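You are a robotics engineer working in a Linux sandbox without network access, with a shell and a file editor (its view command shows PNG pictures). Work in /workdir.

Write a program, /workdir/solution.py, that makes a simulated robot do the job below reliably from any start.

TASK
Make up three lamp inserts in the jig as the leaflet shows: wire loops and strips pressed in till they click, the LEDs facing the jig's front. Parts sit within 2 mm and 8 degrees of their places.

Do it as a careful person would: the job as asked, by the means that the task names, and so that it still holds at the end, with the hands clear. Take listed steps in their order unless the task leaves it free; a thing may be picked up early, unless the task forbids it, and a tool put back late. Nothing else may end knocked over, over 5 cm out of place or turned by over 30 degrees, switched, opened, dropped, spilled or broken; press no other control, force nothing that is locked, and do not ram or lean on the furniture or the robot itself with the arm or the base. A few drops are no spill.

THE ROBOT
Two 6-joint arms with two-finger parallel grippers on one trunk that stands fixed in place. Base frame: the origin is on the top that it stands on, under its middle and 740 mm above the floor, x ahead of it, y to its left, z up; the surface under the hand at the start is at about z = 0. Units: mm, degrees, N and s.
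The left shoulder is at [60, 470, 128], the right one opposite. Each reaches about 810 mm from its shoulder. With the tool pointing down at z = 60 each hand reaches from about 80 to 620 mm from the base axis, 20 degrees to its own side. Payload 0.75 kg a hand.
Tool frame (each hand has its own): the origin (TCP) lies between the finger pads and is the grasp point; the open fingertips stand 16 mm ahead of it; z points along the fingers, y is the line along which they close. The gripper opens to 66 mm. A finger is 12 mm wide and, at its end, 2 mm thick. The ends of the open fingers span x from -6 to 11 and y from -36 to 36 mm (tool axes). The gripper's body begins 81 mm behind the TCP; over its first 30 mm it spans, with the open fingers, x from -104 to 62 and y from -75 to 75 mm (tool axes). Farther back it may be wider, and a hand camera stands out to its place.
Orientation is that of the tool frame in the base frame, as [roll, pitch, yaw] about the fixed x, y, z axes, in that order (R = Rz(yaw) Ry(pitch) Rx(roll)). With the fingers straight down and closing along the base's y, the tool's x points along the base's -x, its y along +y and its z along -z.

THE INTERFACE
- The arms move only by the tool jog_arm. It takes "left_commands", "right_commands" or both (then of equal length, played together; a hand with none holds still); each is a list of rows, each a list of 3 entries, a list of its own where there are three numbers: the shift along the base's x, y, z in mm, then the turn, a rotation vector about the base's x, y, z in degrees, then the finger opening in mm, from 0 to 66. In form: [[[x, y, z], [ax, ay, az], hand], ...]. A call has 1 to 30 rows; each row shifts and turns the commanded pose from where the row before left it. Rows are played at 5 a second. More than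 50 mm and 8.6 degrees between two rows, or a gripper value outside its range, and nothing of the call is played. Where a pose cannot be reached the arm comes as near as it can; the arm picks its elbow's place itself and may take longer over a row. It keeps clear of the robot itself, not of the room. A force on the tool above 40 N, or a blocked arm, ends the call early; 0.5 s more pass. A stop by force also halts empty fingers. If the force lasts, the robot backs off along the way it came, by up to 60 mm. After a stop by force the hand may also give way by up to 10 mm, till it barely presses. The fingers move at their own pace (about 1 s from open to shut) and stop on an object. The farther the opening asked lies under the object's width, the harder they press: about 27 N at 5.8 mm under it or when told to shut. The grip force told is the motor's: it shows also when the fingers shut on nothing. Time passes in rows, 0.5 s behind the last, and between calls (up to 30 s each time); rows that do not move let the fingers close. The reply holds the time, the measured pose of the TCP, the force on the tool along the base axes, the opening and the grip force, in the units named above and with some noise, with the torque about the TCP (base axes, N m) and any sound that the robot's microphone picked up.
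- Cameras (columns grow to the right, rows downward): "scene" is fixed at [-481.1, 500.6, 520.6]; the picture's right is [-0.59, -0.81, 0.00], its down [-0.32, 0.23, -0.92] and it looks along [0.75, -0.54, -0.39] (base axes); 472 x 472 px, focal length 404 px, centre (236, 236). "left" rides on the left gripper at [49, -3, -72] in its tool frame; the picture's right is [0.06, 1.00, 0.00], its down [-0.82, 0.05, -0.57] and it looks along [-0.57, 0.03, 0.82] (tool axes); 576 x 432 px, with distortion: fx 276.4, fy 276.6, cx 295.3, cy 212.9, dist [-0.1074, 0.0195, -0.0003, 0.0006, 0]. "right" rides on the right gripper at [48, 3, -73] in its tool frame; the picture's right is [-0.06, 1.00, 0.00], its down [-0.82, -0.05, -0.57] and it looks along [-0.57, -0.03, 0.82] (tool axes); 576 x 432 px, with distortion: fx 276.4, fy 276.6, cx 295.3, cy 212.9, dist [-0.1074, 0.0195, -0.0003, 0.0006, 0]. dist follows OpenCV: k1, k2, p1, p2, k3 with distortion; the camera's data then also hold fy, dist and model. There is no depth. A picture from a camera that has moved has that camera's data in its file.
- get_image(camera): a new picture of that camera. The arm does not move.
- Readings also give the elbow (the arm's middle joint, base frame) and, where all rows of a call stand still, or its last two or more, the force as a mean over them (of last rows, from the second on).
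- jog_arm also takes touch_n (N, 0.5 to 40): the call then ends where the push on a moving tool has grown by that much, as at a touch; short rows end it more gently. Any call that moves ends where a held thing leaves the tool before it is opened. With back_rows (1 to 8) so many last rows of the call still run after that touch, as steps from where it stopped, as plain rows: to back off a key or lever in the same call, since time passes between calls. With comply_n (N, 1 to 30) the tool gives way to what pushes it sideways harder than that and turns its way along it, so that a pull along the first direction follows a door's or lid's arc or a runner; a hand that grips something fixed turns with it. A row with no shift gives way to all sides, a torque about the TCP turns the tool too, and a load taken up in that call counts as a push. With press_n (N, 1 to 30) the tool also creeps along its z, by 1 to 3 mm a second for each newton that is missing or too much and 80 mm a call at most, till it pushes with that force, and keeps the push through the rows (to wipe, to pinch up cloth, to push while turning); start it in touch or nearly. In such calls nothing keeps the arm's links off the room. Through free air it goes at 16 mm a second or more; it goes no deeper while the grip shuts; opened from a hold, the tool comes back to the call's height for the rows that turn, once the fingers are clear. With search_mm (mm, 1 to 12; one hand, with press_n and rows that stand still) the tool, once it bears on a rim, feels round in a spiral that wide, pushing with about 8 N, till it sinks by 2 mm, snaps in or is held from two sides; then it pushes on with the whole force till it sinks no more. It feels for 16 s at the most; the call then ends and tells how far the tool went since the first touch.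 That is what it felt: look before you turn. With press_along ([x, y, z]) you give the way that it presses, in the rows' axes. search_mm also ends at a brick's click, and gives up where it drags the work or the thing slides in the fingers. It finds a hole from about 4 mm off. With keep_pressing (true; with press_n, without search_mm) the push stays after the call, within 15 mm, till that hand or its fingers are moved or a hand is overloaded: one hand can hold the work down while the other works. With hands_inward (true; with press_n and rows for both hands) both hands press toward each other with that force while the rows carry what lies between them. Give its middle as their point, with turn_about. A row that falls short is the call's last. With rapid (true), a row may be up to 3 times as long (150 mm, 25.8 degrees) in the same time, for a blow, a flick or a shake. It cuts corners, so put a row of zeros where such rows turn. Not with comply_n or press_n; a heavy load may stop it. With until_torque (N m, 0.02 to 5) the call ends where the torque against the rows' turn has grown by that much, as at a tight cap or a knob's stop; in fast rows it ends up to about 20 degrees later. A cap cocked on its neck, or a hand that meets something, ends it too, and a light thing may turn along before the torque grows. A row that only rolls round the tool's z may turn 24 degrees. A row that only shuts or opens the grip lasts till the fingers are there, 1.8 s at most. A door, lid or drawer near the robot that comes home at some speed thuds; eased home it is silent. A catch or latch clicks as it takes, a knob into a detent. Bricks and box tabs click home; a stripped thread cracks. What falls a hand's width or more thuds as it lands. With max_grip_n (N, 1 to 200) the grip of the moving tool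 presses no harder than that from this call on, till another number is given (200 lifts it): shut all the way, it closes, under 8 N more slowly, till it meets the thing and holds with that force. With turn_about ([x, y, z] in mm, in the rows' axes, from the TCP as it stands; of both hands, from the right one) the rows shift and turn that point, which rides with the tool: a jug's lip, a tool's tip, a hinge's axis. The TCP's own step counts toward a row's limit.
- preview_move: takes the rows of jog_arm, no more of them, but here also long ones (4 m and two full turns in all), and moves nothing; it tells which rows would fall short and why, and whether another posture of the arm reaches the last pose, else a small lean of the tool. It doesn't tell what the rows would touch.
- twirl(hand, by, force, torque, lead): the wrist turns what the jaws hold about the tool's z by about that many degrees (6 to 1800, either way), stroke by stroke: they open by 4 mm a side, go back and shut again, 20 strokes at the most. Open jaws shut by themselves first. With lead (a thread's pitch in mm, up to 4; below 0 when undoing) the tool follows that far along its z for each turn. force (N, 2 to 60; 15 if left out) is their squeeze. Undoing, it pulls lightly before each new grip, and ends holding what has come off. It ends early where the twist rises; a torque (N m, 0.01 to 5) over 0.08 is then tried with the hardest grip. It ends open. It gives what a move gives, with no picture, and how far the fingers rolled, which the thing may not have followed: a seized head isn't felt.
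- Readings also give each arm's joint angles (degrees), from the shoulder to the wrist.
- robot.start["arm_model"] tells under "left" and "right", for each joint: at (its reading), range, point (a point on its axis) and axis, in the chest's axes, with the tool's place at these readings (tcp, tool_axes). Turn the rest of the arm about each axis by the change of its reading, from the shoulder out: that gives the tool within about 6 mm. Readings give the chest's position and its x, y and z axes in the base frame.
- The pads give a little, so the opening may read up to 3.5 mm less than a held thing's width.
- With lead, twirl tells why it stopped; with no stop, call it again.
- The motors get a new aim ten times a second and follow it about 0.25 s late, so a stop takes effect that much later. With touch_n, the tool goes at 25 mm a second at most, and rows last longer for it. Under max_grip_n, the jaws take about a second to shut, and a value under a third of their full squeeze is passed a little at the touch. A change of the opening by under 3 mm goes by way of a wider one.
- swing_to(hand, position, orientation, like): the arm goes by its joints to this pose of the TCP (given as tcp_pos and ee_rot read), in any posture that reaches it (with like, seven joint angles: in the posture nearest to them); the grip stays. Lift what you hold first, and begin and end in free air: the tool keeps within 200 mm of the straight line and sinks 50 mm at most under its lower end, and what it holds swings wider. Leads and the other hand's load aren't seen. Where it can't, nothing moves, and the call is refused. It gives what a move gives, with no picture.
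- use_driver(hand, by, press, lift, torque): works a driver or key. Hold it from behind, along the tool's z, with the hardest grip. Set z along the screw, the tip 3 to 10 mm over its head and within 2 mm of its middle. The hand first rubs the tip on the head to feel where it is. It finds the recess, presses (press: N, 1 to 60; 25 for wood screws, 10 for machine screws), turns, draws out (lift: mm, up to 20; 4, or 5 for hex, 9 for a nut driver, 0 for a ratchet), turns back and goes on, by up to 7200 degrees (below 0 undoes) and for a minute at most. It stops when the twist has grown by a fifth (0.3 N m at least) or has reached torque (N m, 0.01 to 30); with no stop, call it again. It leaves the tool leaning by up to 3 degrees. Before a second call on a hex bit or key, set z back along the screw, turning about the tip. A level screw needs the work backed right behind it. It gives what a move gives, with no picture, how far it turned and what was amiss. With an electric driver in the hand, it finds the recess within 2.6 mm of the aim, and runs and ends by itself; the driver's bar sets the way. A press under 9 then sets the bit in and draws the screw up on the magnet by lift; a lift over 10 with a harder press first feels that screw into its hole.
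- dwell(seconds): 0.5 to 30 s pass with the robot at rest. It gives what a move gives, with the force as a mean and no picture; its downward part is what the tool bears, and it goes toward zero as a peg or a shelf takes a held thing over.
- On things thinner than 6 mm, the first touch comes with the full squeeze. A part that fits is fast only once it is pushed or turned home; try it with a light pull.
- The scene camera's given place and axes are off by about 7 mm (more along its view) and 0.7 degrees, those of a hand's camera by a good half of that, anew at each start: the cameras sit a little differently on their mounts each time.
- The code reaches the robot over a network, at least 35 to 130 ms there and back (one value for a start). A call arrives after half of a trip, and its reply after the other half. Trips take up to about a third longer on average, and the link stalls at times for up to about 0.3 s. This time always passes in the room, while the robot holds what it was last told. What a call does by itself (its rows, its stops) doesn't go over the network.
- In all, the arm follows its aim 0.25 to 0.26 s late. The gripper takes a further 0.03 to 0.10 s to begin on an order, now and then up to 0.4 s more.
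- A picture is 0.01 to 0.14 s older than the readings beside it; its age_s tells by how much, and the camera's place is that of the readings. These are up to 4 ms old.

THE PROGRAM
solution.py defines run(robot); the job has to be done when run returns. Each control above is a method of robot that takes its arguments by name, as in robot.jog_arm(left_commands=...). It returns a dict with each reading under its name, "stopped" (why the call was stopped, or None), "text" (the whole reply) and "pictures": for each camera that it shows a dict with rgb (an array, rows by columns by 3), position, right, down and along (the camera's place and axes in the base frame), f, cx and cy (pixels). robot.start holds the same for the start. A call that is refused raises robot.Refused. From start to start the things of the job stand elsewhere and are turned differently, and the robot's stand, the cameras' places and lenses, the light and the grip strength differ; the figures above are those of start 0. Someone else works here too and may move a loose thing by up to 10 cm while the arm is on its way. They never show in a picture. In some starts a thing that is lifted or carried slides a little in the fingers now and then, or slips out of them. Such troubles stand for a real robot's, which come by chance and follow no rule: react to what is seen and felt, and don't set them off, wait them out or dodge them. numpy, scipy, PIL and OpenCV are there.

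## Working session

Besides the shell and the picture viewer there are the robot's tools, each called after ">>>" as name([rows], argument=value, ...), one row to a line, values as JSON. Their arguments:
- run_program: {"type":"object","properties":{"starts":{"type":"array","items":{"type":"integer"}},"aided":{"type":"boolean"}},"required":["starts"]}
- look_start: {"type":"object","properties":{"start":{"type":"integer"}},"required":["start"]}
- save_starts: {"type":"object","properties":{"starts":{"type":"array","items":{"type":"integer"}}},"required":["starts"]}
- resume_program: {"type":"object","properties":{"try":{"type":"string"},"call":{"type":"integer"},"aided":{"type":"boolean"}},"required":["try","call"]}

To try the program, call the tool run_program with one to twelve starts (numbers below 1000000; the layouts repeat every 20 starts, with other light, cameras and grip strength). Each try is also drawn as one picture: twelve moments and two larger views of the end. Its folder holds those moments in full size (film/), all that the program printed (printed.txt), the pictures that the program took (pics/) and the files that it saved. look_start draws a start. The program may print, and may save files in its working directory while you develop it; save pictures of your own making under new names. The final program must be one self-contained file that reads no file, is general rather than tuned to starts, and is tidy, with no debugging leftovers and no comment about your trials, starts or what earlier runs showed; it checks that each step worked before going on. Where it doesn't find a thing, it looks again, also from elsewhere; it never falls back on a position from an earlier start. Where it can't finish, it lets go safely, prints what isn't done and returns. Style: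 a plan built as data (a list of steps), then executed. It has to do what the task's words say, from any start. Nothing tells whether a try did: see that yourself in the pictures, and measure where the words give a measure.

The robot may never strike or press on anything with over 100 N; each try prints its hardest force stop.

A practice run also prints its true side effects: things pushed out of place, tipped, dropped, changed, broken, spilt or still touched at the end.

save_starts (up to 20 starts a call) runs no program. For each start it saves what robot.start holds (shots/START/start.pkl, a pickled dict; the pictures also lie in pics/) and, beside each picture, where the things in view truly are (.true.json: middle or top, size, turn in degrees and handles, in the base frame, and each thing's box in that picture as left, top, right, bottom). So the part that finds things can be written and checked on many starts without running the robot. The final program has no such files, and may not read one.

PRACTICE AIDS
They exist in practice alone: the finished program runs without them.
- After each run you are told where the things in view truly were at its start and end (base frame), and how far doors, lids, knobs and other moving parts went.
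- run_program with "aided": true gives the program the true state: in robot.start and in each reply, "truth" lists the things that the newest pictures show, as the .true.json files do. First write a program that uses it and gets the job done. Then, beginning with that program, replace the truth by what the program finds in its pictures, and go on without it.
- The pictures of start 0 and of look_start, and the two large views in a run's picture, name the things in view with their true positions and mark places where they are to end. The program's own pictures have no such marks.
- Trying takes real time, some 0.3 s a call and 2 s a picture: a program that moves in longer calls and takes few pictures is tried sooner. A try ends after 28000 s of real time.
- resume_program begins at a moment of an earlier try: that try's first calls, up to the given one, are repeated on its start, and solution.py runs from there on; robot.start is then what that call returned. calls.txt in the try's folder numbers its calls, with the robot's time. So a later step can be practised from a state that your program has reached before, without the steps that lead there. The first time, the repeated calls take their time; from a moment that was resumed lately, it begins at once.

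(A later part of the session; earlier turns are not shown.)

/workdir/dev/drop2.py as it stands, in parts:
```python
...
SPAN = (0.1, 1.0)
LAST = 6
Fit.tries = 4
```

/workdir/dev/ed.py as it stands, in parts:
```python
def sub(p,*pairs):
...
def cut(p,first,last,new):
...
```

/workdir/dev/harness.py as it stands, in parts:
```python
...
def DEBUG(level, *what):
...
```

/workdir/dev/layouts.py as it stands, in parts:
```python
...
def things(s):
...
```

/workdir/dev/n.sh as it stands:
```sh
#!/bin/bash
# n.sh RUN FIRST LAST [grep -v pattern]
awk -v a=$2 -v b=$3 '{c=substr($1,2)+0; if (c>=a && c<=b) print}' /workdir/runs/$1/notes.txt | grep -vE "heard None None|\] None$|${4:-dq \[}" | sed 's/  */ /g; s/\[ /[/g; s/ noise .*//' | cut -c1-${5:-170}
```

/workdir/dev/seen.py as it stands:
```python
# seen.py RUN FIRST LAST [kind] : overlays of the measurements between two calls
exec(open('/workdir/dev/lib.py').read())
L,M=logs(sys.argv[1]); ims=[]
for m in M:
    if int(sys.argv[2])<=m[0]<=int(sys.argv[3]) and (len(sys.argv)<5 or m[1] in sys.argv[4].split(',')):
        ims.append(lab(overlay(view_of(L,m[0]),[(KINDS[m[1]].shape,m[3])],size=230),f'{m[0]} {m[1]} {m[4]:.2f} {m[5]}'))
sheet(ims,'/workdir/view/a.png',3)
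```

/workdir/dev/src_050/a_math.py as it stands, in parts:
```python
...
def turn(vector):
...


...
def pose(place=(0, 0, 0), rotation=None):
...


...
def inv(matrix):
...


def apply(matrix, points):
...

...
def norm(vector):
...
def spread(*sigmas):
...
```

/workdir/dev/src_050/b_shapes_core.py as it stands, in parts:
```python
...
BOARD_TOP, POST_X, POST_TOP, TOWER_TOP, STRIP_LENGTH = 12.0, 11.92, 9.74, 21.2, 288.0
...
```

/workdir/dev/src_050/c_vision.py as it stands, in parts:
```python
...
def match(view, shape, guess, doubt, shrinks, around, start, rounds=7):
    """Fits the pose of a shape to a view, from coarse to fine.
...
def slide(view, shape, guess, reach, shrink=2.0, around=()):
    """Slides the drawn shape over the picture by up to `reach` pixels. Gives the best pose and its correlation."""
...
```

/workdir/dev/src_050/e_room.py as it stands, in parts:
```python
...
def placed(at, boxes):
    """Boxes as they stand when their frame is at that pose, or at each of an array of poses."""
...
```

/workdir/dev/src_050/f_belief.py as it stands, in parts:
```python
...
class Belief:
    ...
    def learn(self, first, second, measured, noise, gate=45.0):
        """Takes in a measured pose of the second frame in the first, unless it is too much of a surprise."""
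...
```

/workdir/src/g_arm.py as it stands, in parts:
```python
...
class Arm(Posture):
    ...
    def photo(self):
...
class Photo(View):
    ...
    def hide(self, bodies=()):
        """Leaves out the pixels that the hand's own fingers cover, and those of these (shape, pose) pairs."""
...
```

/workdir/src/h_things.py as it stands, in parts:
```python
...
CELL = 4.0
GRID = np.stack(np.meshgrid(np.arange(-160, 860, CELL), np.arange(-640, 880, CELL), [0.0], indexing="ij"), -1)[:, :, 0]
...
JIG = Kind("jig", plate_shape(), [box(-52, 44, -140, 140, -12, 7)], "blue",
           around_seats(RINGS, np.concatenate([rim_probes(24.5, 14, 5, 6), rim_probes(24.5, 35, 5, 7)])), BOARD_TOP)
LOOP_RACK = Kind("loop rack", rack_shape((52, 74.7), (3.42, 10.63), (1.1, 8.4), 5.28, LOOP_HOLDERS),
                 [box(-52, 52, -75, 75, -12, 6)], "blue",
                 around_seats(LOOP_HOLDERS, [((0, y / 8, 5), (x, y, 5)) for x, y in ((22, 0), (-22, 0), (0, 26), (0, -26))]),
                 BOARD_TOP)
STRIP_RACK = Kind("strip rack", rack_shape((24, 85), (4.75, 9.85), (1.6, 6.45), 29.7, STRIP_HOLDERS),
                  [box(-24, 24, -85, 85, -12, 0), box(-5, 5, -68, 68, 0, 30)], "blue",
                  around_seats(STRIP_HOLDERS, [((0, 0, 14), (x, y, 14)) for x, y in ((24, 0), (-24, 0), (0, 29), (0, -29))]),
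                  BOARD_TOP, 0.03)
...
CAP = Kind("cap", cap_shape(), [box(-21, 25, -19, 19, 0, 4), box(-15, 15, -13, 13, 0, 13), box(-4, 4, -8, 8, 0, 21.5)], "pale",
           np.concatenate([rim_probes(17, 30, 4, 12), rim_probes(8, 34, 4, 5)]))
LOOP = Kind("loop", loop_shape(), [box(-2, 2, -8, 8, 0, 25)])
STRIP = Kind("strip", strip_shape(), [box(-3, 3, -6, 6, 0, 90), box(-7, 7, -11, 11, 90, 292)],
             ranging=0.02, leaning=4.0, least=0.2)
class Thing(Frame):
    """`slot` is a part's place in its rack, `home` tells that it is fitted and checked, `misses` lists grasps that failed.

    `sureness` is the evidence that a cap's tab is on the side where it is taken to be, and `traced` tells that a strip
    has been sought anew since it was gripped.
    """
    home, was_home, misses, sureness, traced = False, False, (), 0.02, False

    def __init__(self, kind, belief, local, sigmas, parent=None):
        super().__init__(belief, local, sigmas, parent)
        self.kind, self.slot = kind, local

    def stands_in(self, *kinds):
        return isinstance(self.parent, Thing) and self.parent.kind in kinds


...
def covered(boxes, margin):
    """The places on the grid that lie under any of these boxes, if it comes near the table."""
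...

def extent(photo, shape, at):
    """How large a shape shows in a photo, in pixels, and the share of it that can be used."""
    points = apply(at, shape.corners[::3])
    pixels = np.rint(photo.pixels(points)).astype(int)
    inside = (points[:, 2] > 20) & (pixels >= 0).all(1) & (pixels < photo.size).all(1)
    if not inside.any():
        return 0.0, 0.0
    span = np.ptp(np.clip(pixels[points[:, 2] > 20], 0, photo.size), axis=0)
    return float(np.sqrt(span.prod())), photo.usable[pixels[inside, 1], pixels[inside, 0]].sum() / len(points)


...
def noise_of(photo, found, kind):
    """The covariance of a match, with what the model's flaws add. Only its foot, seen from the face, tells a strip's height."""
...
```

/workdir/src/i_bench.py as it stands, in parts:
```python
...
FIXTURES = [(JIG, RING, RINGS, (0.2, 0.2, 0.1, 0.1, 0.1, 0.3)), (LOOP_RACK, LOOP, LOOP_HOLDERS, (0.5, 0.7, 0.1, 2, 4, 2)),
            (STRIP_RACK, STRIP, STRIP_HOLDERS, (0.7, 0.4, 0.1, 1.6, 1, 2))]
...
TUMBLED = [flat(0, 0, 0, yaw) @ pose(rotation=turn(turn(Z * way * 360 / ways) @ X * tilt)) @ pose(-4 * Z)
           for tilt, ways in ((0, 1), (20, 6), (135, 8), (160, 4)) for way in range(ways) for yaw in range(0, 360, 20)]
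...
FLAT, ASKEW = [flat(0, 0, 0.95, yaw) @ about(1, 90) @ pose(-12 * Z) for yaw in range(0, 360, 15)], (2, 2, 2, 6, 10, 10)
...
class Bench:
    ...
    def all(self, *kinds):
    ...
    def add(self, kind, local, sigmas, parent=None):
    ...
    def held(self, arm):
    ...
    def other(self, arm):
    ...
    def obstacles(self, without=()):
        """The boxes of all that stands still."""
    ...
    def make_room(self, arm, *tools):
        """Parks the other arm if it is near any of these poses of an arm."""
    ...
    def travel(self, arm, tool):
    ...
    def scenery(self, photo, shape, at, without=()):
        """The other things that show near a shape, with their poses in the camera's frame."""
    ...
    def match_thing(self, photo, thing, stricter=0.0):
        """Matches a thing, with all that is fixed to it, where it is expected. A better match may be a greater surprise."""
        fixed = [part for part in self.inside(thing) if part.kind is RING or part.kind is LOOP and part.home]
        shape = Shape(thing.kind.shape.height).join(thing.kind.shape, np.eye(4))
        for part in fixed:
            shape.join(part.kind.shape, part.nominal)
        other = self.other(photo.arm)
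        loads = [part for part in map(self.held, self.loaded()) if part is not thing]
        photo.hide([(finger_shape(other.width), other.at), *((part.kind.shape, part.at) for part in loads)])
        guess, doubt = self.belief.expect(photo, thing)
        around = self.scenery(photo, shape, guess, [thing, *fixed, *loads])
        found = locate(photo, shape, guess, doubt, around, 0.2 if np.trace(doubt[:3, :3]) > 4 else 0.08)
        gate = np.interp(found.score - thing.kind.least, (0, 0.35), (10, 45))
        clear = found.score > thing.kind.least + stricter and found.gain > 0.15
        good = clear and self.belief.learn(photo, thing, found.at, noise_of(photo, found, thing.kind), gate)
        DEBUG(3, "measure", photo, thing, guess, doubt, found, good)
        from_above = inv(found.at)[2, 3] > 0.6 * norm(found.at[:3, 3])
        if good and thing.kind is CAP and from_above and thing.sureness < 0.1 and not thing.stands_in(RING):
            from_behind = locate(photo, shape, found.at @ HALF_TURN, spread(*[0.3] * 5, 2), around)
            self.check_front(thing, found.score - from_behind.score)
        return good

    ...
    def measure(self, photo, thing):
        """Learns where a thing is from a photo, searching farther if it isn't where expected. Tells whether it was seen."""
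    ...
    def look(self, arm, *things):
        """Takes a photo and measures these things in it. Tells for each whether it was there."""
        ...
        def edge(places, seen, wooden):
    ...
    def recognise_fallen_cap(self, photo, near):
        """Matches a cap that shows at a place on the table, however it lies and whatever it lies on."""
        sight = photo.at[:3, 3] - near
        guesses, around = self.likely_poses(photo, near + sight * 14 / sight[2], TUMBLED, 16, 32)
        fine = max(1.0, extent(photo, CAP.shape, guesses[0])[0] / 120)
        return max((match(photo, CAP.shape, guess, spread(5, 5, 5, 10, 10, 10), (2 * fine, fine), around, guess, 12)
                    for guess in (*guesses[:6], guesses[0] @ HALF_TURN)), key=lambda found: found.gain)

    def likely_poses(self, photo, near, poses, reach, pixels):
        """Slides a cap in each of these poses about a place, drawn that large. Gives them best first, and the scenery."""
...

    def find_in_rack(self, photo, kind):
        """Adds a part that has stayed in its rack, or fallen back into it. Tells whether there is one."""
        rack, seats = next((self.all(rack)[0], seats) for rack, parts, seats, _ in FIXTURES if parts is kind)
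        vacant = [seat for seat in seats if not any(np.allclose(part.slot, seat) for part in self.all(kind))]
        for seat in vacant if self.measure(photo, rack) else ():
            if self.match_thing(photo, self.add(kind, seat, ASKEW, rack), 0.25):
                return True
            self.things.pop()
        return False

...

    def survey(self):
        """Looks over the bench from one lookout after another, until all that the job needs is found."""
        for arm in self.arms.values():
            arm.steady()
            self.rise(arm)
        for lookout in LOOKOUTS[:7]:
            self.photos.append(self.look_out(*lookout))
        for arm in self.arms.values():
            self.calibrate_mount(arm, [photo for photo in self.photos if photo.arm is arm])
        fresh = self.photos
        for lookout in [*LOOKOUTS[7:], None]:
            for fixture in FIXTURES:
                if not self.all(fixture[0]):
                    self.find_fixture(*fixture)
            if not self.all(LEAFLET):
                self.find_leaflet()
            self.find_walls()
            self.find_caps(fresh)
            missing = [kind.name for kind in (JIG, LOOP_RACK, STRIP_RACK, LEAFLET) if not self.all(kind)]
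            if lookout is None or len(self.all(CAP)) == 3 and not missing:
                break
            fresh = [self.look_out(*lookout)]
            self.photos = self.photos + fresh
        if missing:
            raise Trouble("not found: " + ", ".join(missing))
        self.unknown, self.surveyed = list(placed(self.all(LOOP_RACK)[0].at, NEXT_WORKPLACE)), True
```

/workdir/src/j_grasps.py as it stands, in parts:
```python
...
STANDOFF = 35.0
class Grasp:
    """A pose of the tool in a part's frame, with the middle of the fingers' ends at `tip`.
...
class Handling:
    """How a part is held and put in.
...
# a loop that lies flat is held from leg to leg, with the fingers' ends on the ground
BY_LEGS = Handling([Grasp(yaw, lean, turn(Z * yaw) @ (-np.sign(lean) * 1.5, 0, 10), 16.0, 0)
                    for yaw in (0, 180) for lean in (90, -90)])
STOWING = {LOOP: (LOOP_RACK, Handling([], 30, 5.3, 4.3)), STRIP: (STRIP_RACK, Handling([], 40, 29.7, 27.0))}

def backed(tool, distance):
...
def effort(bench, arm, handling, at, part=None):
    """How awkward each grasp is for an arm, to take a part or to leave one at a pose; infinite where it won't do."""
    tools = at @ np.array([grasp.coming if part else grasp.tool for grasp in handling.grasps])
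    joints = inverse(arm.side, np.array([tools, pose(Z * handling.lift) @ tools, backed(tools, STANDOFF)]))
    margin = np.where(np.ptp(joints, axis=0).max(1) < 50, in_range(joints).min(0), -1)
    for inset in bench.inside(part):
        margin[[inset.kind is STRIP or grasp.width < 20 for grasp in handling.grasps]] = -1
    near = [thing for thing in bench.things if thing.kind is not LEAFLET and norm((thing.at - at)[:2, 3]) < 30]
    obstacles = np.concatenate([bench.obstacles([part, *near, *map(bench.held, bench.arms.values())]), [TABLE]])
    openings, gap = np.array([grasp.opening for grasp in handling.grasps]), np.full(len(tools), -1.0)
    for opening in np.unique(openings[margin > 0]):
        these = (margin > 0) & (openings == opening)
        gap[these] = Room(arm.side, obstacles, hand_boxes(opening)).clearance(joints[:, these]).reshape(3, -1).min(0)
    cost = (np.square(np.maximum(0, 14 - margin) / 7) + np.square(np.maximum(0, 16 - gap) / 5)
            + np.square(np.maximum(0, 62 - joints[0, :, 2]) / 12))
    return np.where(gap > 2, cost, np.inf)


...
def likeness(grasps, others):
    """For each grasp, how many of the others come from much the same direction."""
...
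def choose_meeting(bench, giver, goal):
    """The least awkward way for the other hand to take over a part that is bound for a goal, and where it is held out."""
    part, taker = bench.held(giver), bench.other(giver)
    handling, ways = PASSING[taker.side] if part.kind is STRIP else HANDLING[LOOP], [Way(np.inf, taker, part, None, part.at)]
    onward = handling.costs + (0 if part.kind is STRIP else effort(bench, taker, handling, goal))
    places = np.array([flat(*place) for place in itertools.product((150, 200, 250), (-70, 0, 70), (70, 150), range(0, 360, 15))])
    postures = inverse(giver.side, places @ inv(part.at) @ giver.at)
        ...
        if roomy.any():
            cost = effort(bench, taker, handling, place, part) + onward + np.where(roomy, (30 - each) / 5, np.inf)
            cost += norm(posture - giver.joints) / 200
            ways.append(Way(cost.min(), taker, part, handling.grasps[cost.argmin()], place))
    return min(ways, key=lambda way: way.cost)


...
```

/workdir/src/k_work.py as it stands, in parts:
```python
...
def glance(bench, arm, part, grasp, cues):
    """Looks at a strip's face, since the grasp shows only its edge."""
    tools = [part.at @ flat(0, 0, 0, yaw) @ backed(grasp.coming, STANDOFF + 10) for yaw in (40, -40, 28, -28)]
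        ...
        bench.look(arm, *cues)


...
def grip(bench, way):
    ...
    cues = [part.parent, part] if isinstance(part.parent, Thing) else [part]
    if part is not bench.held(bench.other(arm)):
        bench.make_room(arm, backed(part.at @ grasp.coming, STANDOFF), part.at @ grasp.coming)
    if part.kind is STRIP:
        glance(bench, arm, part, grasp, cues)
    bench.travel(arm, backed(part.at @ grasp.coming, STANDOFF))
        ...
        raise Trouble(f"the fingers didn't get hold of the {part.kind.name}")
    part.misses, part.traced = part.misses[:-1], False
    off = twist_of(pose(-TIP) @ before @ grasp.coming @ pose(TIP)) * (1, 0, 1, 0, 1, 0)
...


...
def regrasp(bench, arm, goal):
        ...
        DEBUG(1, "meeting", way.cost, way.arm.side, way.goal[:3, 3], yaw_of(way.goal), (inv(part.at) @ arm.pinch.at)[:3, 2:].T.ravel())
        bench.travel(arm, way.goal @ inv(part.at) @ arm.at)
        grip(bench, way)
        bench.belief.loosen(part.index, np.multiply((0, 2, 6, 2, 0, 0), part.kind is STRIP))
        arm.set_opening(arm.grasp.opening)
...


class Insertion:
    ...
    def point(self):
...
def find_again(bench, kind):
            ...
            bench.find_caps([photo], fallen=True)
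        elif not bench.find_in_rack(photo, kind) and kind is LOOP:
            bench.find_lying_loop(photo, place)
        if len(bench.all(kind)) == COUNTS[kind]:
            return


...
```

```bash
cd /workdir; dev/n.sh 052_start137 105 170 "dq \[|step|settled|see jig|press" 200; echo; dev/n.sh 053_start143 100 200 "dq \[|step|settled|see jig|press|see cap|see ring|doubt" 200; python3 dev/seen.py 052_start137 105 170 loop
```

```text
[105] DROP from [241.58 -162.23 78.04] jig [264.15 50.11] rack [261.36 -223.74]
[107] TROUBLE dropped for practice
[107] == 4 back loop in the left ring wall 26
[108] vantage 280.00 65.00 0.35 0.00 0.00 25.00 [30.] [58.77 -12.46 112.82 0. 79.64 -1.23]
[110] see loop rack True 0.66 inn [-0.14 -0.97 1.55 -0.19 -0.13 -0.09] prior [1.71 1.37 1.66 0.26 0.36 0.41]
[110] see loop False 0.91 inn [-1.18 0.27 0.33 0.43 -0.31 -3.78] prior [2.03 2.04 2.22 6.01 10. 10. ]
[110] lying 0.92 0.92 [161.38 -159.9 1.18] [0.99 -0.12 -0.01]
[110] chosen loop 2.75 right [161.39 -159.85 0.91] 16.00 0.00
[112] see loop True 0.90 inn [1.1 0.01 0.31 0.96 -2.62 -0.03] prior [2.77 3.27 2.49 2.23 2.75 2.19]
[114] see loop True 0.87 inn [-0.74 0.08 0.19 -0.19 -0.94 1.4 ] prior [1.32 0.58 0.69 0.97 2.02 1.83]
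[116] touch [-0.03 0.64 9.84] [-1.1, -5.0, 7.5]
[117] touch [-0.01 0.87 9.82] [-1.8, -6.7, 14.0]
[118] shut 14.80 26.90 [0.19 0.91 -1.49 0.05 -0.02 -0.34]
[119] meeting 0.66 left [250. 0. 150.] 30.00 [1. -0. 0. -0.01 -0. 9.81]
[122] see loop True 0.65 inn [-12.15 15.88 -11.57 1.89 1.19 0.93] prior [7.19 7.35 7.83 1.85 2.06 1.73]
[124] see loop False 0.29 inn [-4.05 -7. -20.82 -0.57 0.57 -1.4 ] prior [1.09 2.75 6.08 1.47 1.63 1.67]
[124] see loop True 0.65 inn [-8.73 3.97 -13.33 0.39 15.04 0.33] prior [4.13 3.42 7.18 1.67 6.23 1.82]
[132] shut 0.00 21.50 [1.89 -1.31 2.25 -0.43 -0.35 0.47]
[133] TROUBLE the fingers didn't get hold of the loop
[134] == 4 back loop in the left ring wall 94
[134] meeting 0.54 left [200. 0. 150.] 45.00 [1. -0. 0. -0.01 0. 9.81]
[137] see loop False 0.00 inn [0. 0. 0. 0. 0. 0.] prior [4.72 5.77 7.5 2.78 4.96 4.49]
[137] see loop False 0.00 inn [0. 0. 0. 0. 0. 0.] prior [6.18 6.16 8.4 2.88 7.8 4.55]
[137] TROUBLE the loop isn't seen where it was
[137] == 4 back loop in the left ring wall 100
[137] meeting 0.40 left [200. 0. 150.] 45.00 [1. -0. 0. -0.01 0. 9.81]
[140] see loop False 0.00 inn [0. 0. 0. 0. 0. 0.] prior [6.43 7.44 9.23 2.97 5.87 4.6 ]
[140] see loop False 0.00 inn [0. 0. 0. 0. 0. 0.] prior [7.57 7.75 9.98 3.07 8.41 4.66]
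[140] TROUBLE the loop isn't seen where it was
[140] == 5 front loop in the left ring wall 105
[140] meeting 0.46 left [200. 0. 150.] 45.00 [1. 0. 0. -0.01 0. 9.81]
[143] see loop True 0.62 inn [6.36 -19.81 24.3 -0.34 -8.1 0.53] prior [7.77 8.87 10.65 3.17 6.67 4.71]
[145] see loop True 0.73 inn [-0.34 3.88 2.83 -0.04 0.02 -0.78] prior [1.76 4.7 4.22 3.09 3.72 2.75]
[150] shut 1.30 26.70 [0.37 0.6 -0.27 0.25 0.21 0.02]
[152] vantage 280.00 32.03 14.93 20.00 0.00 38.00 [22.56] [93.71 42.34 47.05 -19.63 86.73 79.17]
[155] see loop True 0.91 inn [0.23 -0.54 1.36 -0.44 -0.4 -0.18] prior [0.26 1.41 1.2 2.5 0.64 0.65]
[155] see cap True 0.77 inn [0.12 0.51 0.42 0.83 -0.2 0.18] prior [0.59 0.51 0.92 0.94 0.91 1.32]
[156] see cap True 0.75 inn [0.64 0.14 -0.02 -0.06 -0.13 -0.04] prior [1.34 0.47 1.06 0.59 0.66 0.7 ]
[156] see loop False 0.00 inn [0. 0. 0. 0. 0. 0.] prior [1.25 0.95 1.4 2.29 0.83 0.87]
[156] doubt True True [0.43 0.88 1.17 2.26 0.67 0.74] pinch [-0.85 0.04 -0.39 -0.16 -0.34 0.12]
[159] see loop True 0.89 inn [0.1 -0.04 0.57 -2.27 -0.3 -0.04] prior [0.21 0.95 1.11 2.37 0.56 0.63]
[159] see cap True 0.72 inn [-0.42 0.85 0.96 0.09 -0.05 0.07] prior [0.72 0.68 0.82 0.42 0.39 0.41]
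[160] see cap True 0.79 inn [0.46 0.15 0.16 -0.14 -0.13 0.05] prior [1.14 0.42 0.81 0.53 0.61 0.6 ]
[160] see loop True 0.71 inn [0.21 -1.62 -1.36 -0.51 0.03 -0.1 ] prior [1.07 0.96 1.39 2.23 0.79 0.83]
[160] doubt True True [0.3 0.65 0.83 2.1 0.61 0.7 ] pinch [-1.23 0.06 0.54 -0.22 -1. 0.16]
[162] heard snap None
[164] eased [0.58 -0.15 -2.04 -0.27 -0.31 0.06] True [-0.2, 1.4, 1.7]
[167] see ring True 0.65 inn [0.17 -0.46 -0.82 0.17 -0.32 -0.63] prior [0.61 0.72 0.73 0.49 0.48 0.53]
[167] see cap True 0.71 inn [0.54 -0.1 0.62 -0.14 -0.14 -1.01] prior [0.49 0.56 0.72 1.05 1.05 2.03]
[168] see ring True 0.85 inn [-0.09 0.17 0.06 0.09 -0.06 -0.2 ] prior [1.09 0.44 0.81 0.25 0.43 0.36]
[168] see cap True 0.77 inn [0.41 -0.02 -0.13 -0.01 0.05 -0.2 ] prior [0.98 0.43 0.78 0.67 0.72 0.75]
[168] seated True True [0.38 0.13 0.27 0.13 -0.02 -1.16]

[100] DROP from [246.13 -299.5 64.18] jig [268.71 1.11] rack [265.46 -273.67]
[102] TROUBLE dropped for practice
[102] == 4 back loop in the left ring wall 22
[103] vantage 280.00 65.00 2.50 0.00 0.00 25.00 [30.] [40.32 -33.9 128.87 0. 85.03 -4.68]
[105] see loop rack True 0.62 inn [-0.14 -1. 0.78 -0.04 -0.07 -0.04] prior [1.9 1.56 1.71 0.26 0.41 0.45]
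[105] see loop False 0.95 inn [-0.54 0.71 -0.68 0.71 -14.07 0.73] prior [2.06 2.07 2.26 6.01 10. 10. ]
[105] lying 0.95 0.95 [242.84 -309.22 12.97] [-0.08 1. -0.03]
[105] chosen loop 11.45 right [242.84 -309.28 12.87] 16.00 0.00
[107] see loop False 0.00 inn [0. 0. 0. 0. 0. 0.] prior [2.88 3.53 3.25 2.03 2.53 2.25]
[107] see loop False 0.00 inn [0. 0. 0. 0. 0. 0.] prior [3.4 4.37 4.14 3.65 3.95 6.42]
[107] TROUBLE the loop isn't seen where it was
[107] == 4 back loop in the left ring wall 51
[107] vantage 280.00 72.00 6.32 30.00 180.00 12.00 [30.] [-6.23 -22.8 126.52 27.79 88.31 64.95]
[109] see loop rack True 0.50 inn [0.83 -0.7 0.66 -0.28 0.03 -0.06] prior [8.58 6.1 4.88 0.99 1.29 1.19]
[109] see loop False 0.94 inn [2.91 -0.8 -0.38 5.7 -13.77 0.15] prior [2.09 2.05 2.35 6.01 10.01 10.01]
[109] lying 0.97 0.97 [242.97 -308.9 12.1 ] [-0.1 1. -0.03]
[109] chosen loop 11.66 right [243. -309.2 12.72] 16.00 0.00
[111] see loop False 0.00 inn [0. 0. 0. 0. 0. 0.] prior [2.88 2.93 3.22 1.54 2.2 2.48]
[111] see loop False 0.00 inn [0. 0. 0. 0. 0. 0.] prior [3.41 3.91 4.12 3.41 3.75 6.5 ]
[111] TROUBLE the loop isn't seen where it was
[111] == 4 back loop in the left ring wall 68
[111] vantage 280.00 65.00 1.31 0.00 180.00 25.00 [30.] [32.75 -9.69 109.19 0. 80.5 -147.25]
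[114] see loop rack True 0.45 inn [0.58 -0.48 1.29 -0.25 -0.14 0. ] prior [1.84 1.51 2.09 0.33 0.41 0.43]
[114] see loop False 0.92 inn [1.57 -2.12 -1.21 3.24 3.44 -0.86] prior [2.03 2.06 2.3 6.01 10. 10. ]
[114] lying 0.93 0.93 [242.41 -309.39 12.1 ] [-0.08 1. 0. ]
[114] chosen loop 11.30 right [242.64 -309.44 12.8 ] 16.00 0.00
[116] see loop True 0.91 inn [-0.15 -0.21 0.5 -1.29 4.88 0.17] prior [2.65 3.17 2.68 2.91 2.77 2.44]
[119] see loop True 0.91 inn [-0.71 0.35 -0.08 0.51 1.88 -0.33] prior [1.22 0.5 0.65 0.95 1.62 1.87]
[122] touch [-0.15 0.05 10.58] [-1.2, -1.7, 9.0]
[123] touch [-0.06 -0.03 10.57] [-1.1, -3.6, 11.4]
[124] shut 15.00 22.60 [0.54 -0.06 -1.44 -0.26 0.1 0.17]
[125] meeting 0.70 left [150. 0. 150.] 150.00 [1. 0. 0. -0.06 0. 10.57]
[128] see loop True 0.75 inn [0.47 -2.64 2.7 -1.22 -1.43 -0.34] prior [8.58 8.32 8.75 1.96 2.31 1.94]
[130] see loop True 0.50 inn [0.15 -0.29 0.02 -0.06 -0.18 -0.32] prior [0.72 3.74 5.79 1.52 1.73 1.79]
[132] shut 1.50 23.30 [0.75 0.4 -0.31 -0.07 -0.04 0.11]
[134] vantage 280.00 31.93 58.94 70.00 180.00 12.00 [30.] [82.86 1.61 143.59 -144.71 39.19 -20.54]
[138] see loop True 0.31 inn [0.42 0.13 0.05 -0.09 -0.31 0.32] prior [0.26 1.41 1.21 2.5 0.64 0.65]
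[139] see loop True 0.98 inn [0.11 -0.59 1.19 0.15 0.05 -0.26] prior [0.61 1.31 1.36 2.46 0.88 0.72]
[142] see loop True 0.60 inn [0.18 -0.13 0.1 0.22 -0.24 0.16] prior [0.23 0.84 0.76 1.97 0.59 0.61]
[143] see loop True 0.97 inn [-0. 0.16 -0.12 0.57 -0.23 0.12] prior [0.55 0.93 0.83 1.9 0.81 0.68]
[145] heard snap None
[147] eased [-0. -0.73 0.31 -0.7 -0.08 -0.54] True [-1.2, 0.7, 1.0]
[151] seated True True [-0.12 -0.23 -0.05 0.37 -0.24 1.29]
[151] == 5 front loop in the left ring wall 173
[151] chosen loop 0.06 right [239.24 -273.92 12.04] 1.90 0.06
[153] see loop rack True 0.70 inn [0.12 -0.57 -0.01 0.13 -0.28 0.01] prior [4.66 6.82 3.64 1.39 0.87 1.13]
[153] see loop True 0.93 inn [-0.68 -0.3 -0.21 0.01 7.65 0.47] prior [0.55 0.8 0.47 2.02 4.01 2.02]
[155] see loop rack True 0.69 inn [-0.21 0.03 -0.39 -0.01 -0.24 -0.09] prior [0.54 0.68 0.71 0.32 0.28 0.29]
[155] see loop True 0.91 inn [-0.2 0.06 -0.18 0.08 0.63 -0.13] prior [0.34 0.52 0.34 1.42 1.2 1.12]
[157] shut 1.50 23.00 [0.72 -0.58 0.23 0.09 0.26 -0.07]
[158] vantage 195.00 41.99 30.92 60.00 180.00 12.00 [26.54] [-100.73 3.06 141.75 86.19 55.01 41.6 ]
[160] DROP from [237.65 -275.44 42.06] jig [268.46 0.89] rack [264.99 -274.01]
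[162] TROUBLE dropped for practice
[162] == 5 front loop in the left ring wall 199
[163] vantage 280.00 65.00 2.49 0.00 180.00 25.00 [30.] [53.95 -5.3 104.51 0. 80.79 158.95]
[165] see loop rack True 0.53 inn [0.47 0.57 1.39 0.67 0.05 -0.2 ] prior [5.83 5.98 2.92 0.97 0.88 0.92]
[165] see loop True 0.75 inn [4.34 2.57 -3.64 6.77 -1.79 1.72] prior [2.08 2.04 2.26 6.01 10.01 10.01]
[165] chosen loop 0.06 right [238.86 -229.07 12.02] 1.90 0.06
[167] see loop rack True 0.50 inn [-0.24 -0.05 -0.6 -0.03 -0.08 0.32] prior [2.25 3.31 1.99 0.66 0.46 0.72]
[167] see loop True 0.92 inn [-0.24 -0.29 -0.33 0.13 3.03 0.64] prior [0.61 0.84 0.65 2.02 4.01 2.02]
[169] see loop rack True 0.47 inn [-0.28 0.04 -0.31 0.07 -0.06 0.02] prior [0.47 0.53 0.62 0.32 0.27 0.28]
[169] see loop True 0.89 inn [-0. -0.06 -0.24 0.46 0.37 0.14] prior [0.39 0.54 0.52 1.52 1.28 1.22]
[171] shut 1.50 23.30 [-0.24 -0.63 0.04 0.14 -0.1 0. ]
[172] vantage 235.00 27.99 31.07 50.00 0.00 12.00 [30.] [-98.45 -11.42 137.18 63.38 52.84 -108.74]
[175] see loop True 0.77 inn [0.1 0.4 0.5 -0.65 0.19 -0.14] prior [0.27 1.41 1.21 2.5 0.64 0.65]
[176] see loop True 0.36 inn [-0.28 -1.52 0.34 -0.01 -0.29 -0.28] prior [0.9 1.21 1.25 2.41 0.7 0.75]
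[179] see loop True 0.76 inn [0.12 0.48 0.19 0.16 0.06 -0.19] prior [0.21 0.93 0.86 2.42 0.57 0.63]
[180] see loop True 0.63 inn [0.15 2.6 2.33 2.41 -0.04 -0.13] prior [0.85 0.95 0.99 2.24 0.67 0.74]
[192] heard snap None
[194] eased [-0.88 0.3 -0.42 2.35 1.61 0.28] True [-2.0, -6.6, -0.3]
[198] seated True True [-0.42 0.22 0.13 -0.11 -0.38 0.03]
```

View /workdir/view/a.png

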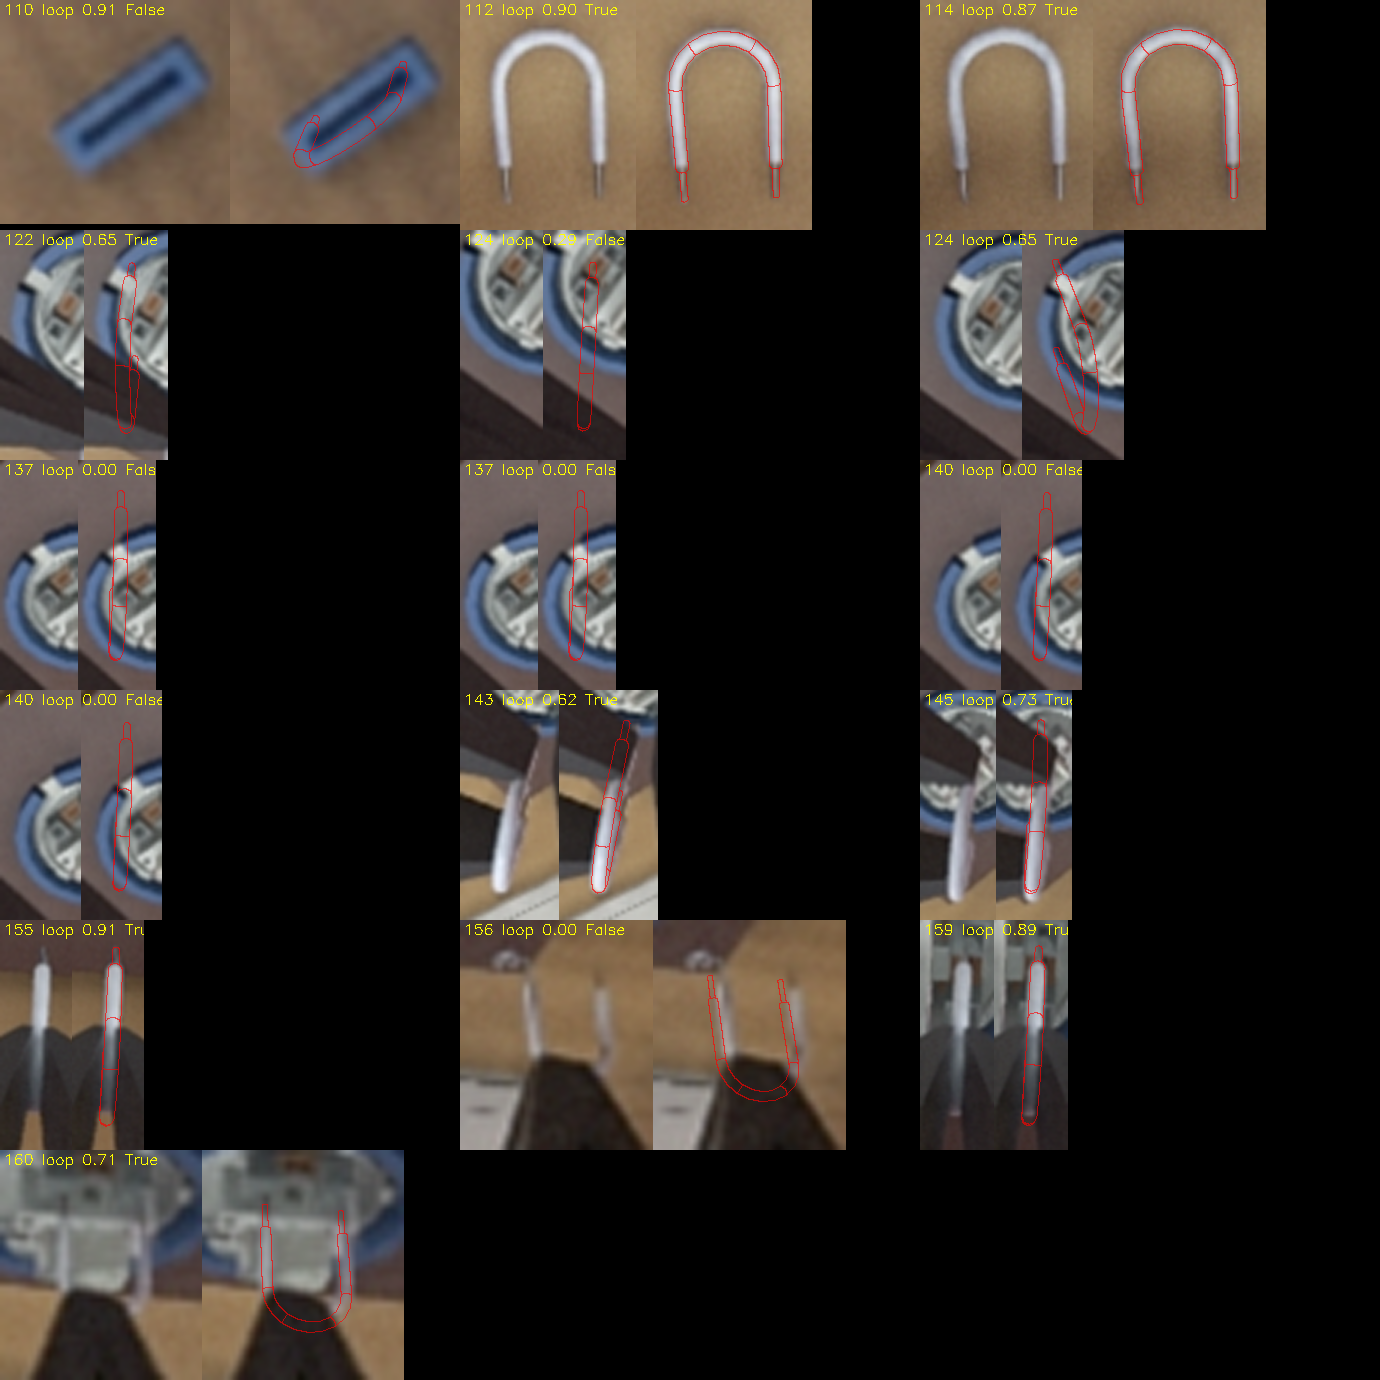

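```bash
cd /workdir; cat > /tmp/e.py <<'E'
import sys; sys.path.insert(0,'dev')
from ed import *
sub('src/h_things.py',
('''    `sureness` is the evidence that a cap's tab is on the side where it is taken to be, and `traced` tells that a strip
    has been sought anew since it was gripped.
    """
    home, was_home, misses, sureness, traced = False, False, (), 0.02, False
''','''    `sureness` is the evidence that a cap's tab is on the side where it is taken to be, `traced` tells that a strip
    has been sought anew since it was gripped, and `ground` lists the fixture on whose board a loop lies, if any.
    """
    home, was_home, misses, sureness, traced, ground = False, False, (), 0.02, False, ()
'''),
('''def extent(''','''def cell_at(places):
    """The indices of the places on the grid that are nearest to these."""
    cells = np.clip(np.rint((places - GRID[0, 0])[..., :2] / CELL), 0, np.subtract(GRID.shape[:2], 1))
    return tuple(cells.astype(int).T)


def along_sight(camera, point, height):
    """Where a camera's line of sight to a point meets a height."""
    sight = camera - point
    return point + sight * (height - point[..., 2:]) / sight[..., 2:]


def extent('''))
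sub('src/i_bench.py',
('[thing, *fixed, *loads])','[thing, *thing.ground, *fixed, *loads])'),
('''        sight = photo.at[:3, 3] - near
        guesses, around = self.likely_poses(photo, near + sight * 14 / sight[2], TUMBLED, 16, 32)
''','''        guesses, around = self.likely_poses(photo, along_sight(photo.at[:3, 3], near, 14), TUMBLED, 16, 32)
'''))
cut('src/i_bench.py','    def find_in_rack','    def survey','''    def vacant(self, kind):
        """The rack for a kind of part, and its slots to which no known part belongs."""
        rack, slots = next((self.all(rack)[0], slots) for rack, parts, slots, _ in FIXTURES if parts is kind)
        return rack, [slot for slot in slots if not any(np.allclose(part.slot, slot) for part in self.all(kind))]

    def find_in_rack(self, photo, kind):
        """Adds a part that has stayed in its rack, or fallen back into it."""
        rack, slots = self.vacant(kind)
        for slot in slots if slots and self.measure(photo, rack) else ():
            if not self.match_thing(photo, self.add(kind, slot, ASKEW, rack), 0.25):
                self.things.pop()

    def find_lying_loop(self, photo, place):
        """Adds a loop that lies near a place, on the table or on a fixture's board."""
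        photo.hide([(part.kind.shape, part.at) for part in self.all(CAP, LOOP)])
        spots = [inv(photo.at) @ pose(place + (x, y, 6)) for x, y in itertools.product(range(-150, 151, 50), repeat=2)]
        slid = [slide(photo, LOOP.shape, spot @ each, 28 * photo.f / spot[2, 3], 1.0)
                for spot in spots if extent(photo, LOOP.shape, spot)[1] for each in FLAT]
        boards = {each: covered(placed(each.at, each.kind.boxes), 0) for each in self.all(JIG, LOOP_RACK, STRIP_RACK)}
        tried = [(0, None, None, None)]
        for at in [photo.at @ at for at, _ in sorted(slid, key=lambda each: -each[1])[:12]]:
            middle = apply(at, 12 * Z)
            ground = [each for each, board in boards.items() if board[cell_at(middle)]]
            at = pose(along_sight(photo.at[:3, 3], middle, 0.95 + BOARD_TOP * len(ground)) - middle) @ at
            guess = inv(photo.at) @ at
            found = match(photo, LOOP.shape, guess, spread(0.4, 2, 2, 8, 5, 5), (1.0,), self.scenery(photo, LOOP.shape, guess), guess)
            tried.append((min(found.score, found.gain), found, at, ground))
        score, found, at, ground = max(tried, key=lambda each: each[0])
        DEBUG(1, "lying", score, [round(each[0], 2) for each in tried], found and (photo.at @ found.at)[:3, 2:].T.ravel())
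        if score > 0.65:
            slot, loop = self.vacant(LOOP)[1][0], self.add(LOOP, at, (2, 10, 10, 8, 5, 5))
            loop.slot, loop.ground = slot, ground
            self.belief.learn(photo, loop, found.at, noise_of(photo, found, LOOP))

''')
sub('src/j_grasps.py',
('''BY_LEGS = Handling([Grasp(yaw, lean, turn(Z * yaw) @ (-np.sign(lean) * 1.5, 0, 10), 16.0, 0)
                    for yaw in (0, 180) for lean in (90, -90)])
''','''BY_LEGS = Handling([Grasp(yaw, lean, (-1.5, 0, 10), 16.0, 0) for yaw, lean in ((0, 90), (180, -90))])
'''),
('''bench.obstacles([part, *near, *map(''','''bench.obstacles([part, *near, *getattr(part, "ground", ()), *map('''),
('''    onward = handling.costs + (0 if part.kind is STRIP else effort(bench, taker, handling, goal))
''','''    costs = handling.costs + 4 * likeness(handling.grasps, part.misses)
    costs, cluttered = costs if part.kind is STRIP else costs + effort(bench, taker, handling, goal), covered(bench.obstacles(), 25)
'''),
('''            cost = effort(bench, taker, handling, place, part) + onward + np.where(roomy, (30 - each) / 5, np.inf)
            cost += norm(posture - giver.joints) / 200
''','''            behind = along_sight((tools @ taker.camera.local)[:, :3, 3], place[:3, 3], 0)
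            cost = effort(bench, taker, handling, place, part) + costs + np.where(roomy, (30 - each) / 5, np.inf)
            cost += norm(posture - giver.joints) / 200 + 3 * cluttered[cell_at(behind)] * (part.kind is LOOP)
'''))
sub('src/k_work.py',
('''    """Looks at a strip's face, since the grasp shows only its edge."""''','''    """Looks at a flat part's face, since the grasp shows only its edge."""'''),
('''    if part is not bench.held(bench.other(arm)):
        bench.make_room(arm, backed(part.at @ grasp.coming, STANDOFF), part.at @ grasp.coming)
    if part.kind is STRIP:
''','''    passed = part is bench.held(bench.other(arm))
    if not passed:
        bench.make_room(arm, backed(part.at @ grasp.coming, STANDOFF), part.at @ grasp.coming)
    if passed or part.kind is STRIP:
'''),
('''    part.misses, part.traced = part.misses[:-1], False''','''    part.misses, part.traced, part.ground = part.misses[:-1], False, ()'''),
('''        bench.travel(arm, way.goal @ inv(part.at) @ arm.at)
''','''        bench.travel(arm, way.goal @ inv(part.at) @ arm.at)
        bench.look(arm, *bench.all(JIG), part)
'''),
('''        elif not bench.find_in_rack(photo, kind) and kind is LOOP:
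            bench.find_lying_loop(photo, place)
''','''        if kind is LOOP:
            bench.find_lying_loop(photo, place)
        if kind in STOWING:
            bench.find_in_rack(photo, kind)
'''))
E
python3 /tmp/e.py; dev/final.sh; sed -i 's/^LAST = 6/LAST = 7/; s/Fit.tries = 4/Fit.tries = 5/' dev/drop2.py; dev/exp.sh drop2.py 0 auto
```

```text
unused local votes total
unused local ready bench
long 1700 142
2289 lines False
```

>>> resume_program(try="038_start148", call=94)

```text
start 148: the program ran to its end; ended at 424 s after 170 calls; force stops 0; side effects: none; picture: runs/054_start148/film.png
truly, at the start (base frame, mm): switch cap middle [179.0, 67.0, 11.0], turned -101.0 degrees; switch cap middle [553.0, 399.0, 11.0], turned -70.0 degrees; switch cap middle [169.0, 142.0, 11.0], turned -160.0 degrees; wire loop middle [289.0, -129.0, 24.0], turned -90.0 degrees; wire loop middle [289.0, -174.0, 24.0], turned -90.0 degrees; light strip middle [417.0, 448.0, 156.0], turned 180.0 degrees; wire loop middle [341.0, -129.0, 24.0], turned -90.0 degrees; light strip middle [417.0, 390.0, 156.0], turned 180.0 degrees; wire loop middle [341.0, -174.0, 24.0], turned -90.0 degrees; wire loop middle [341.0, -221.0, 24.0], turned -90.0 degrees; light strip middle [417.0, 332.0, 156.0], turned 180.0 degrees; led stick middle [407.0, -432.0, 44.0], turned -90.0 degrees; insert leaflet middle [562.0, 72.0, 133.0], turned -92.0 degrees; battery middle [363.0, -432.0, 35.0], turned -90.0 degrees; led stick middle [407.0, -480.0, 44.0], turned -90.0 degrees; battery middle [363.0, -480.0, 35.0], turned -90.0 degrees
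truly, at the end (base frame, mm): switch cap middle [317.0, 190.0, 23.0], turned 179.0 degrees; switch cap middle [317.0, 100.0, 23.0], turned -180.0 degrees; switch cap middle [317.0, 10.0, 23.0], turned -179.0 degrees; wire loop middle [132.0, -153.0, 8.0], turned -95.0 degrees; light strip middle [417.0, 448.0, 156.0], turned 180.0 degrees; light strip middle [417.0, 390.0, 156.0], turned 180.0 degrees; light strip middle [417.0, 332.0, 156.0], turned 180.0 degrees; white knob middle [270.0, -410.0, 8.0], turned -90.0 degrees; battery middle [363.0, -480.0, 35.0], turned -90.0 degrees
/workdir/runs/038_start148/state4.pkl
[104] DROP from [ 296.73 -144.12   73.41] jig [320.88 101.33] rack [ 318.19 -173.47]
back loop in the left ring: dropped for practice
back loop in the left ring: the fingers didn't get hold of the loop
back loop in the left ring: the fingers didn't get hold of the loop
back loop in the left ring: the fingers didn't get hold of the loop
back loop in the left ring: the fingers didn't get hold of the loop
front loop in the left ring: the fingers didn't get hold of the loop
front loop in the left ring: the fingers didn't get hold of the loop
front loop in the left ring: the fingers didn't get hold of the loop
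front loop in the left ring: the fingers didn't get hold of the loop
front loop in the left ring: the fingers didn't get hold of the loop
back loop in the middle ring: the fingers didn't get hold of the loop
back loop in the middle ring: the fingers didn't get hold of the loop
back loop in the middle ring: the fingers didn't get hold of the loop
back loop in the middle ring: the loop isn't seen where it was
back loop in the middle ring: the fingers didn't get hold of the loop
calls 264 pics 32 wall 263 cpu 25
```

>>> resume_program(try="038_start151", call=106)

```text
start 151: the program ran to its end; ended at 414 s after 148 calls; force stops 0; side effects: none; picture: runs/055_start151/film.png
truly, at the start (base frame, mm): switch cap middle [564.0, 252.0, 11.0], turned 65.0 degrees; switch cap middle [415.0, 70.0, 11.0], turned 17.0 degrees; switch cap middle [183.0, -50.0, 11.0], turned 122.0 degrees; wire loop middle [289.0, -229.0, 24.0], turned -90.0 degrees; wire loop middle [289.0, -274.0, 24.0], turned -90.0 degrees; light strip middle [417.0, 348.0, 156.0], turned 180.0 degrees; wire loop middle [289.0, -319.0, 24.0], turned -90.0 degrees; wire loop middle [341.0, -229.0, 24.0], turned -90.0 degrees; light strip middle [417.0, 290.0, 156.0], turned 180.0 degrees; wire loop middle [341.0, -274.0, 24.0], turned -90.0 degrees; wire loop middle [341.0, -321.0, 24.0], turned -90.0 degrees; light strip middle [417.0, 232.0, 156.0], turned 180.0 degrees; insert leaflet middle [585.0, -99.0, 133.0], turned -86.0 degrees; battery middle [363.0, -532.0, 35.0], turned -90.0 degrees; white knob middle [270.0, -510.0, 8.0], turned -90.0 degrees; led stick middle [407.0, -532.0, 44.0], turned -90.0 degrees
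truly, at the end (base frame, mm): switch cap middle [317.0, 0.0, 23.0], turned -179.0 degrees; switch cap middle [316.0, 90.0, 23.0], turned 179.0 degrees; switch cap middle [317.0, -90.0, 23.0], turned -178.0 degrees; wire loop middle [289.0, -229.0, 24.0], turned -90.0 degrees; wire loop middle [356.0, 78.0, 13.0], turned 94.0 degrees; light strip middle [417.0, 348.0, 156.0], turned 180.0 degrees; wire loop middle [289.0, -319.0, 24.0], turned -90.0 degrees; wire loop middle [341.0, -229.0, 24.0], turned -90.0 degrees; light strip middle [417.0, 290.0, 156.0], turned 180.0 degrees; wire loop middle [341.0, -274.0, 24.0], turned -90.0 degrees; wire loop middle [341.0, -321.0, 24.0], turned -90.0 degrees; light strip middle [417.0, 232.0, 156.0], turned 180.0 degrees; insert leaflet middle [585.0, -99.0, 133.0], turned -86.0 degrees; led stick middle [407.0, -532.0, 44.0], turned -90.0 degrees; battery middle [363.0, -532.0, 35.0], turned -90.0 degrees; white knob middle [270.0, -510.0, 8.0], turned -90.0 degrees
/workdir/runs/038_start151/state4.pkl
[117] DROP from [337.52  72.67  64.  ] jig [314.88   3.53] rack [ 315.8  -271.12]
back loop in the left ring: dropped for practice
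back loop in the left ring: the fingers didn't get hold of the loop
back loop in the left ring: something is in the left hand's way
back loop in the left ring: no hand can take the loop there
back loop in the left ring: no hand can take the loop there
front loop in the left ring: the fingers didn't get hold of the loop
front loop in the left ring: something is in the left hand's way
front loop in the left ring: something is in the left hand's way
front loop in the left ring: something is in the left hand's way
front loop in the left ring: something is in the left hand's way
back loop in the middle ring: something is in the left hand's way
back loop in the middle ring: something is in the left hand's way
back loop in the middle ring: something is in the left hand's way
back loop in the middle ring: something is in the left hand's way
back loop in the middle ring: something is in the left hand's way
calls 254 pics 30 wall 265 cpu 47
```

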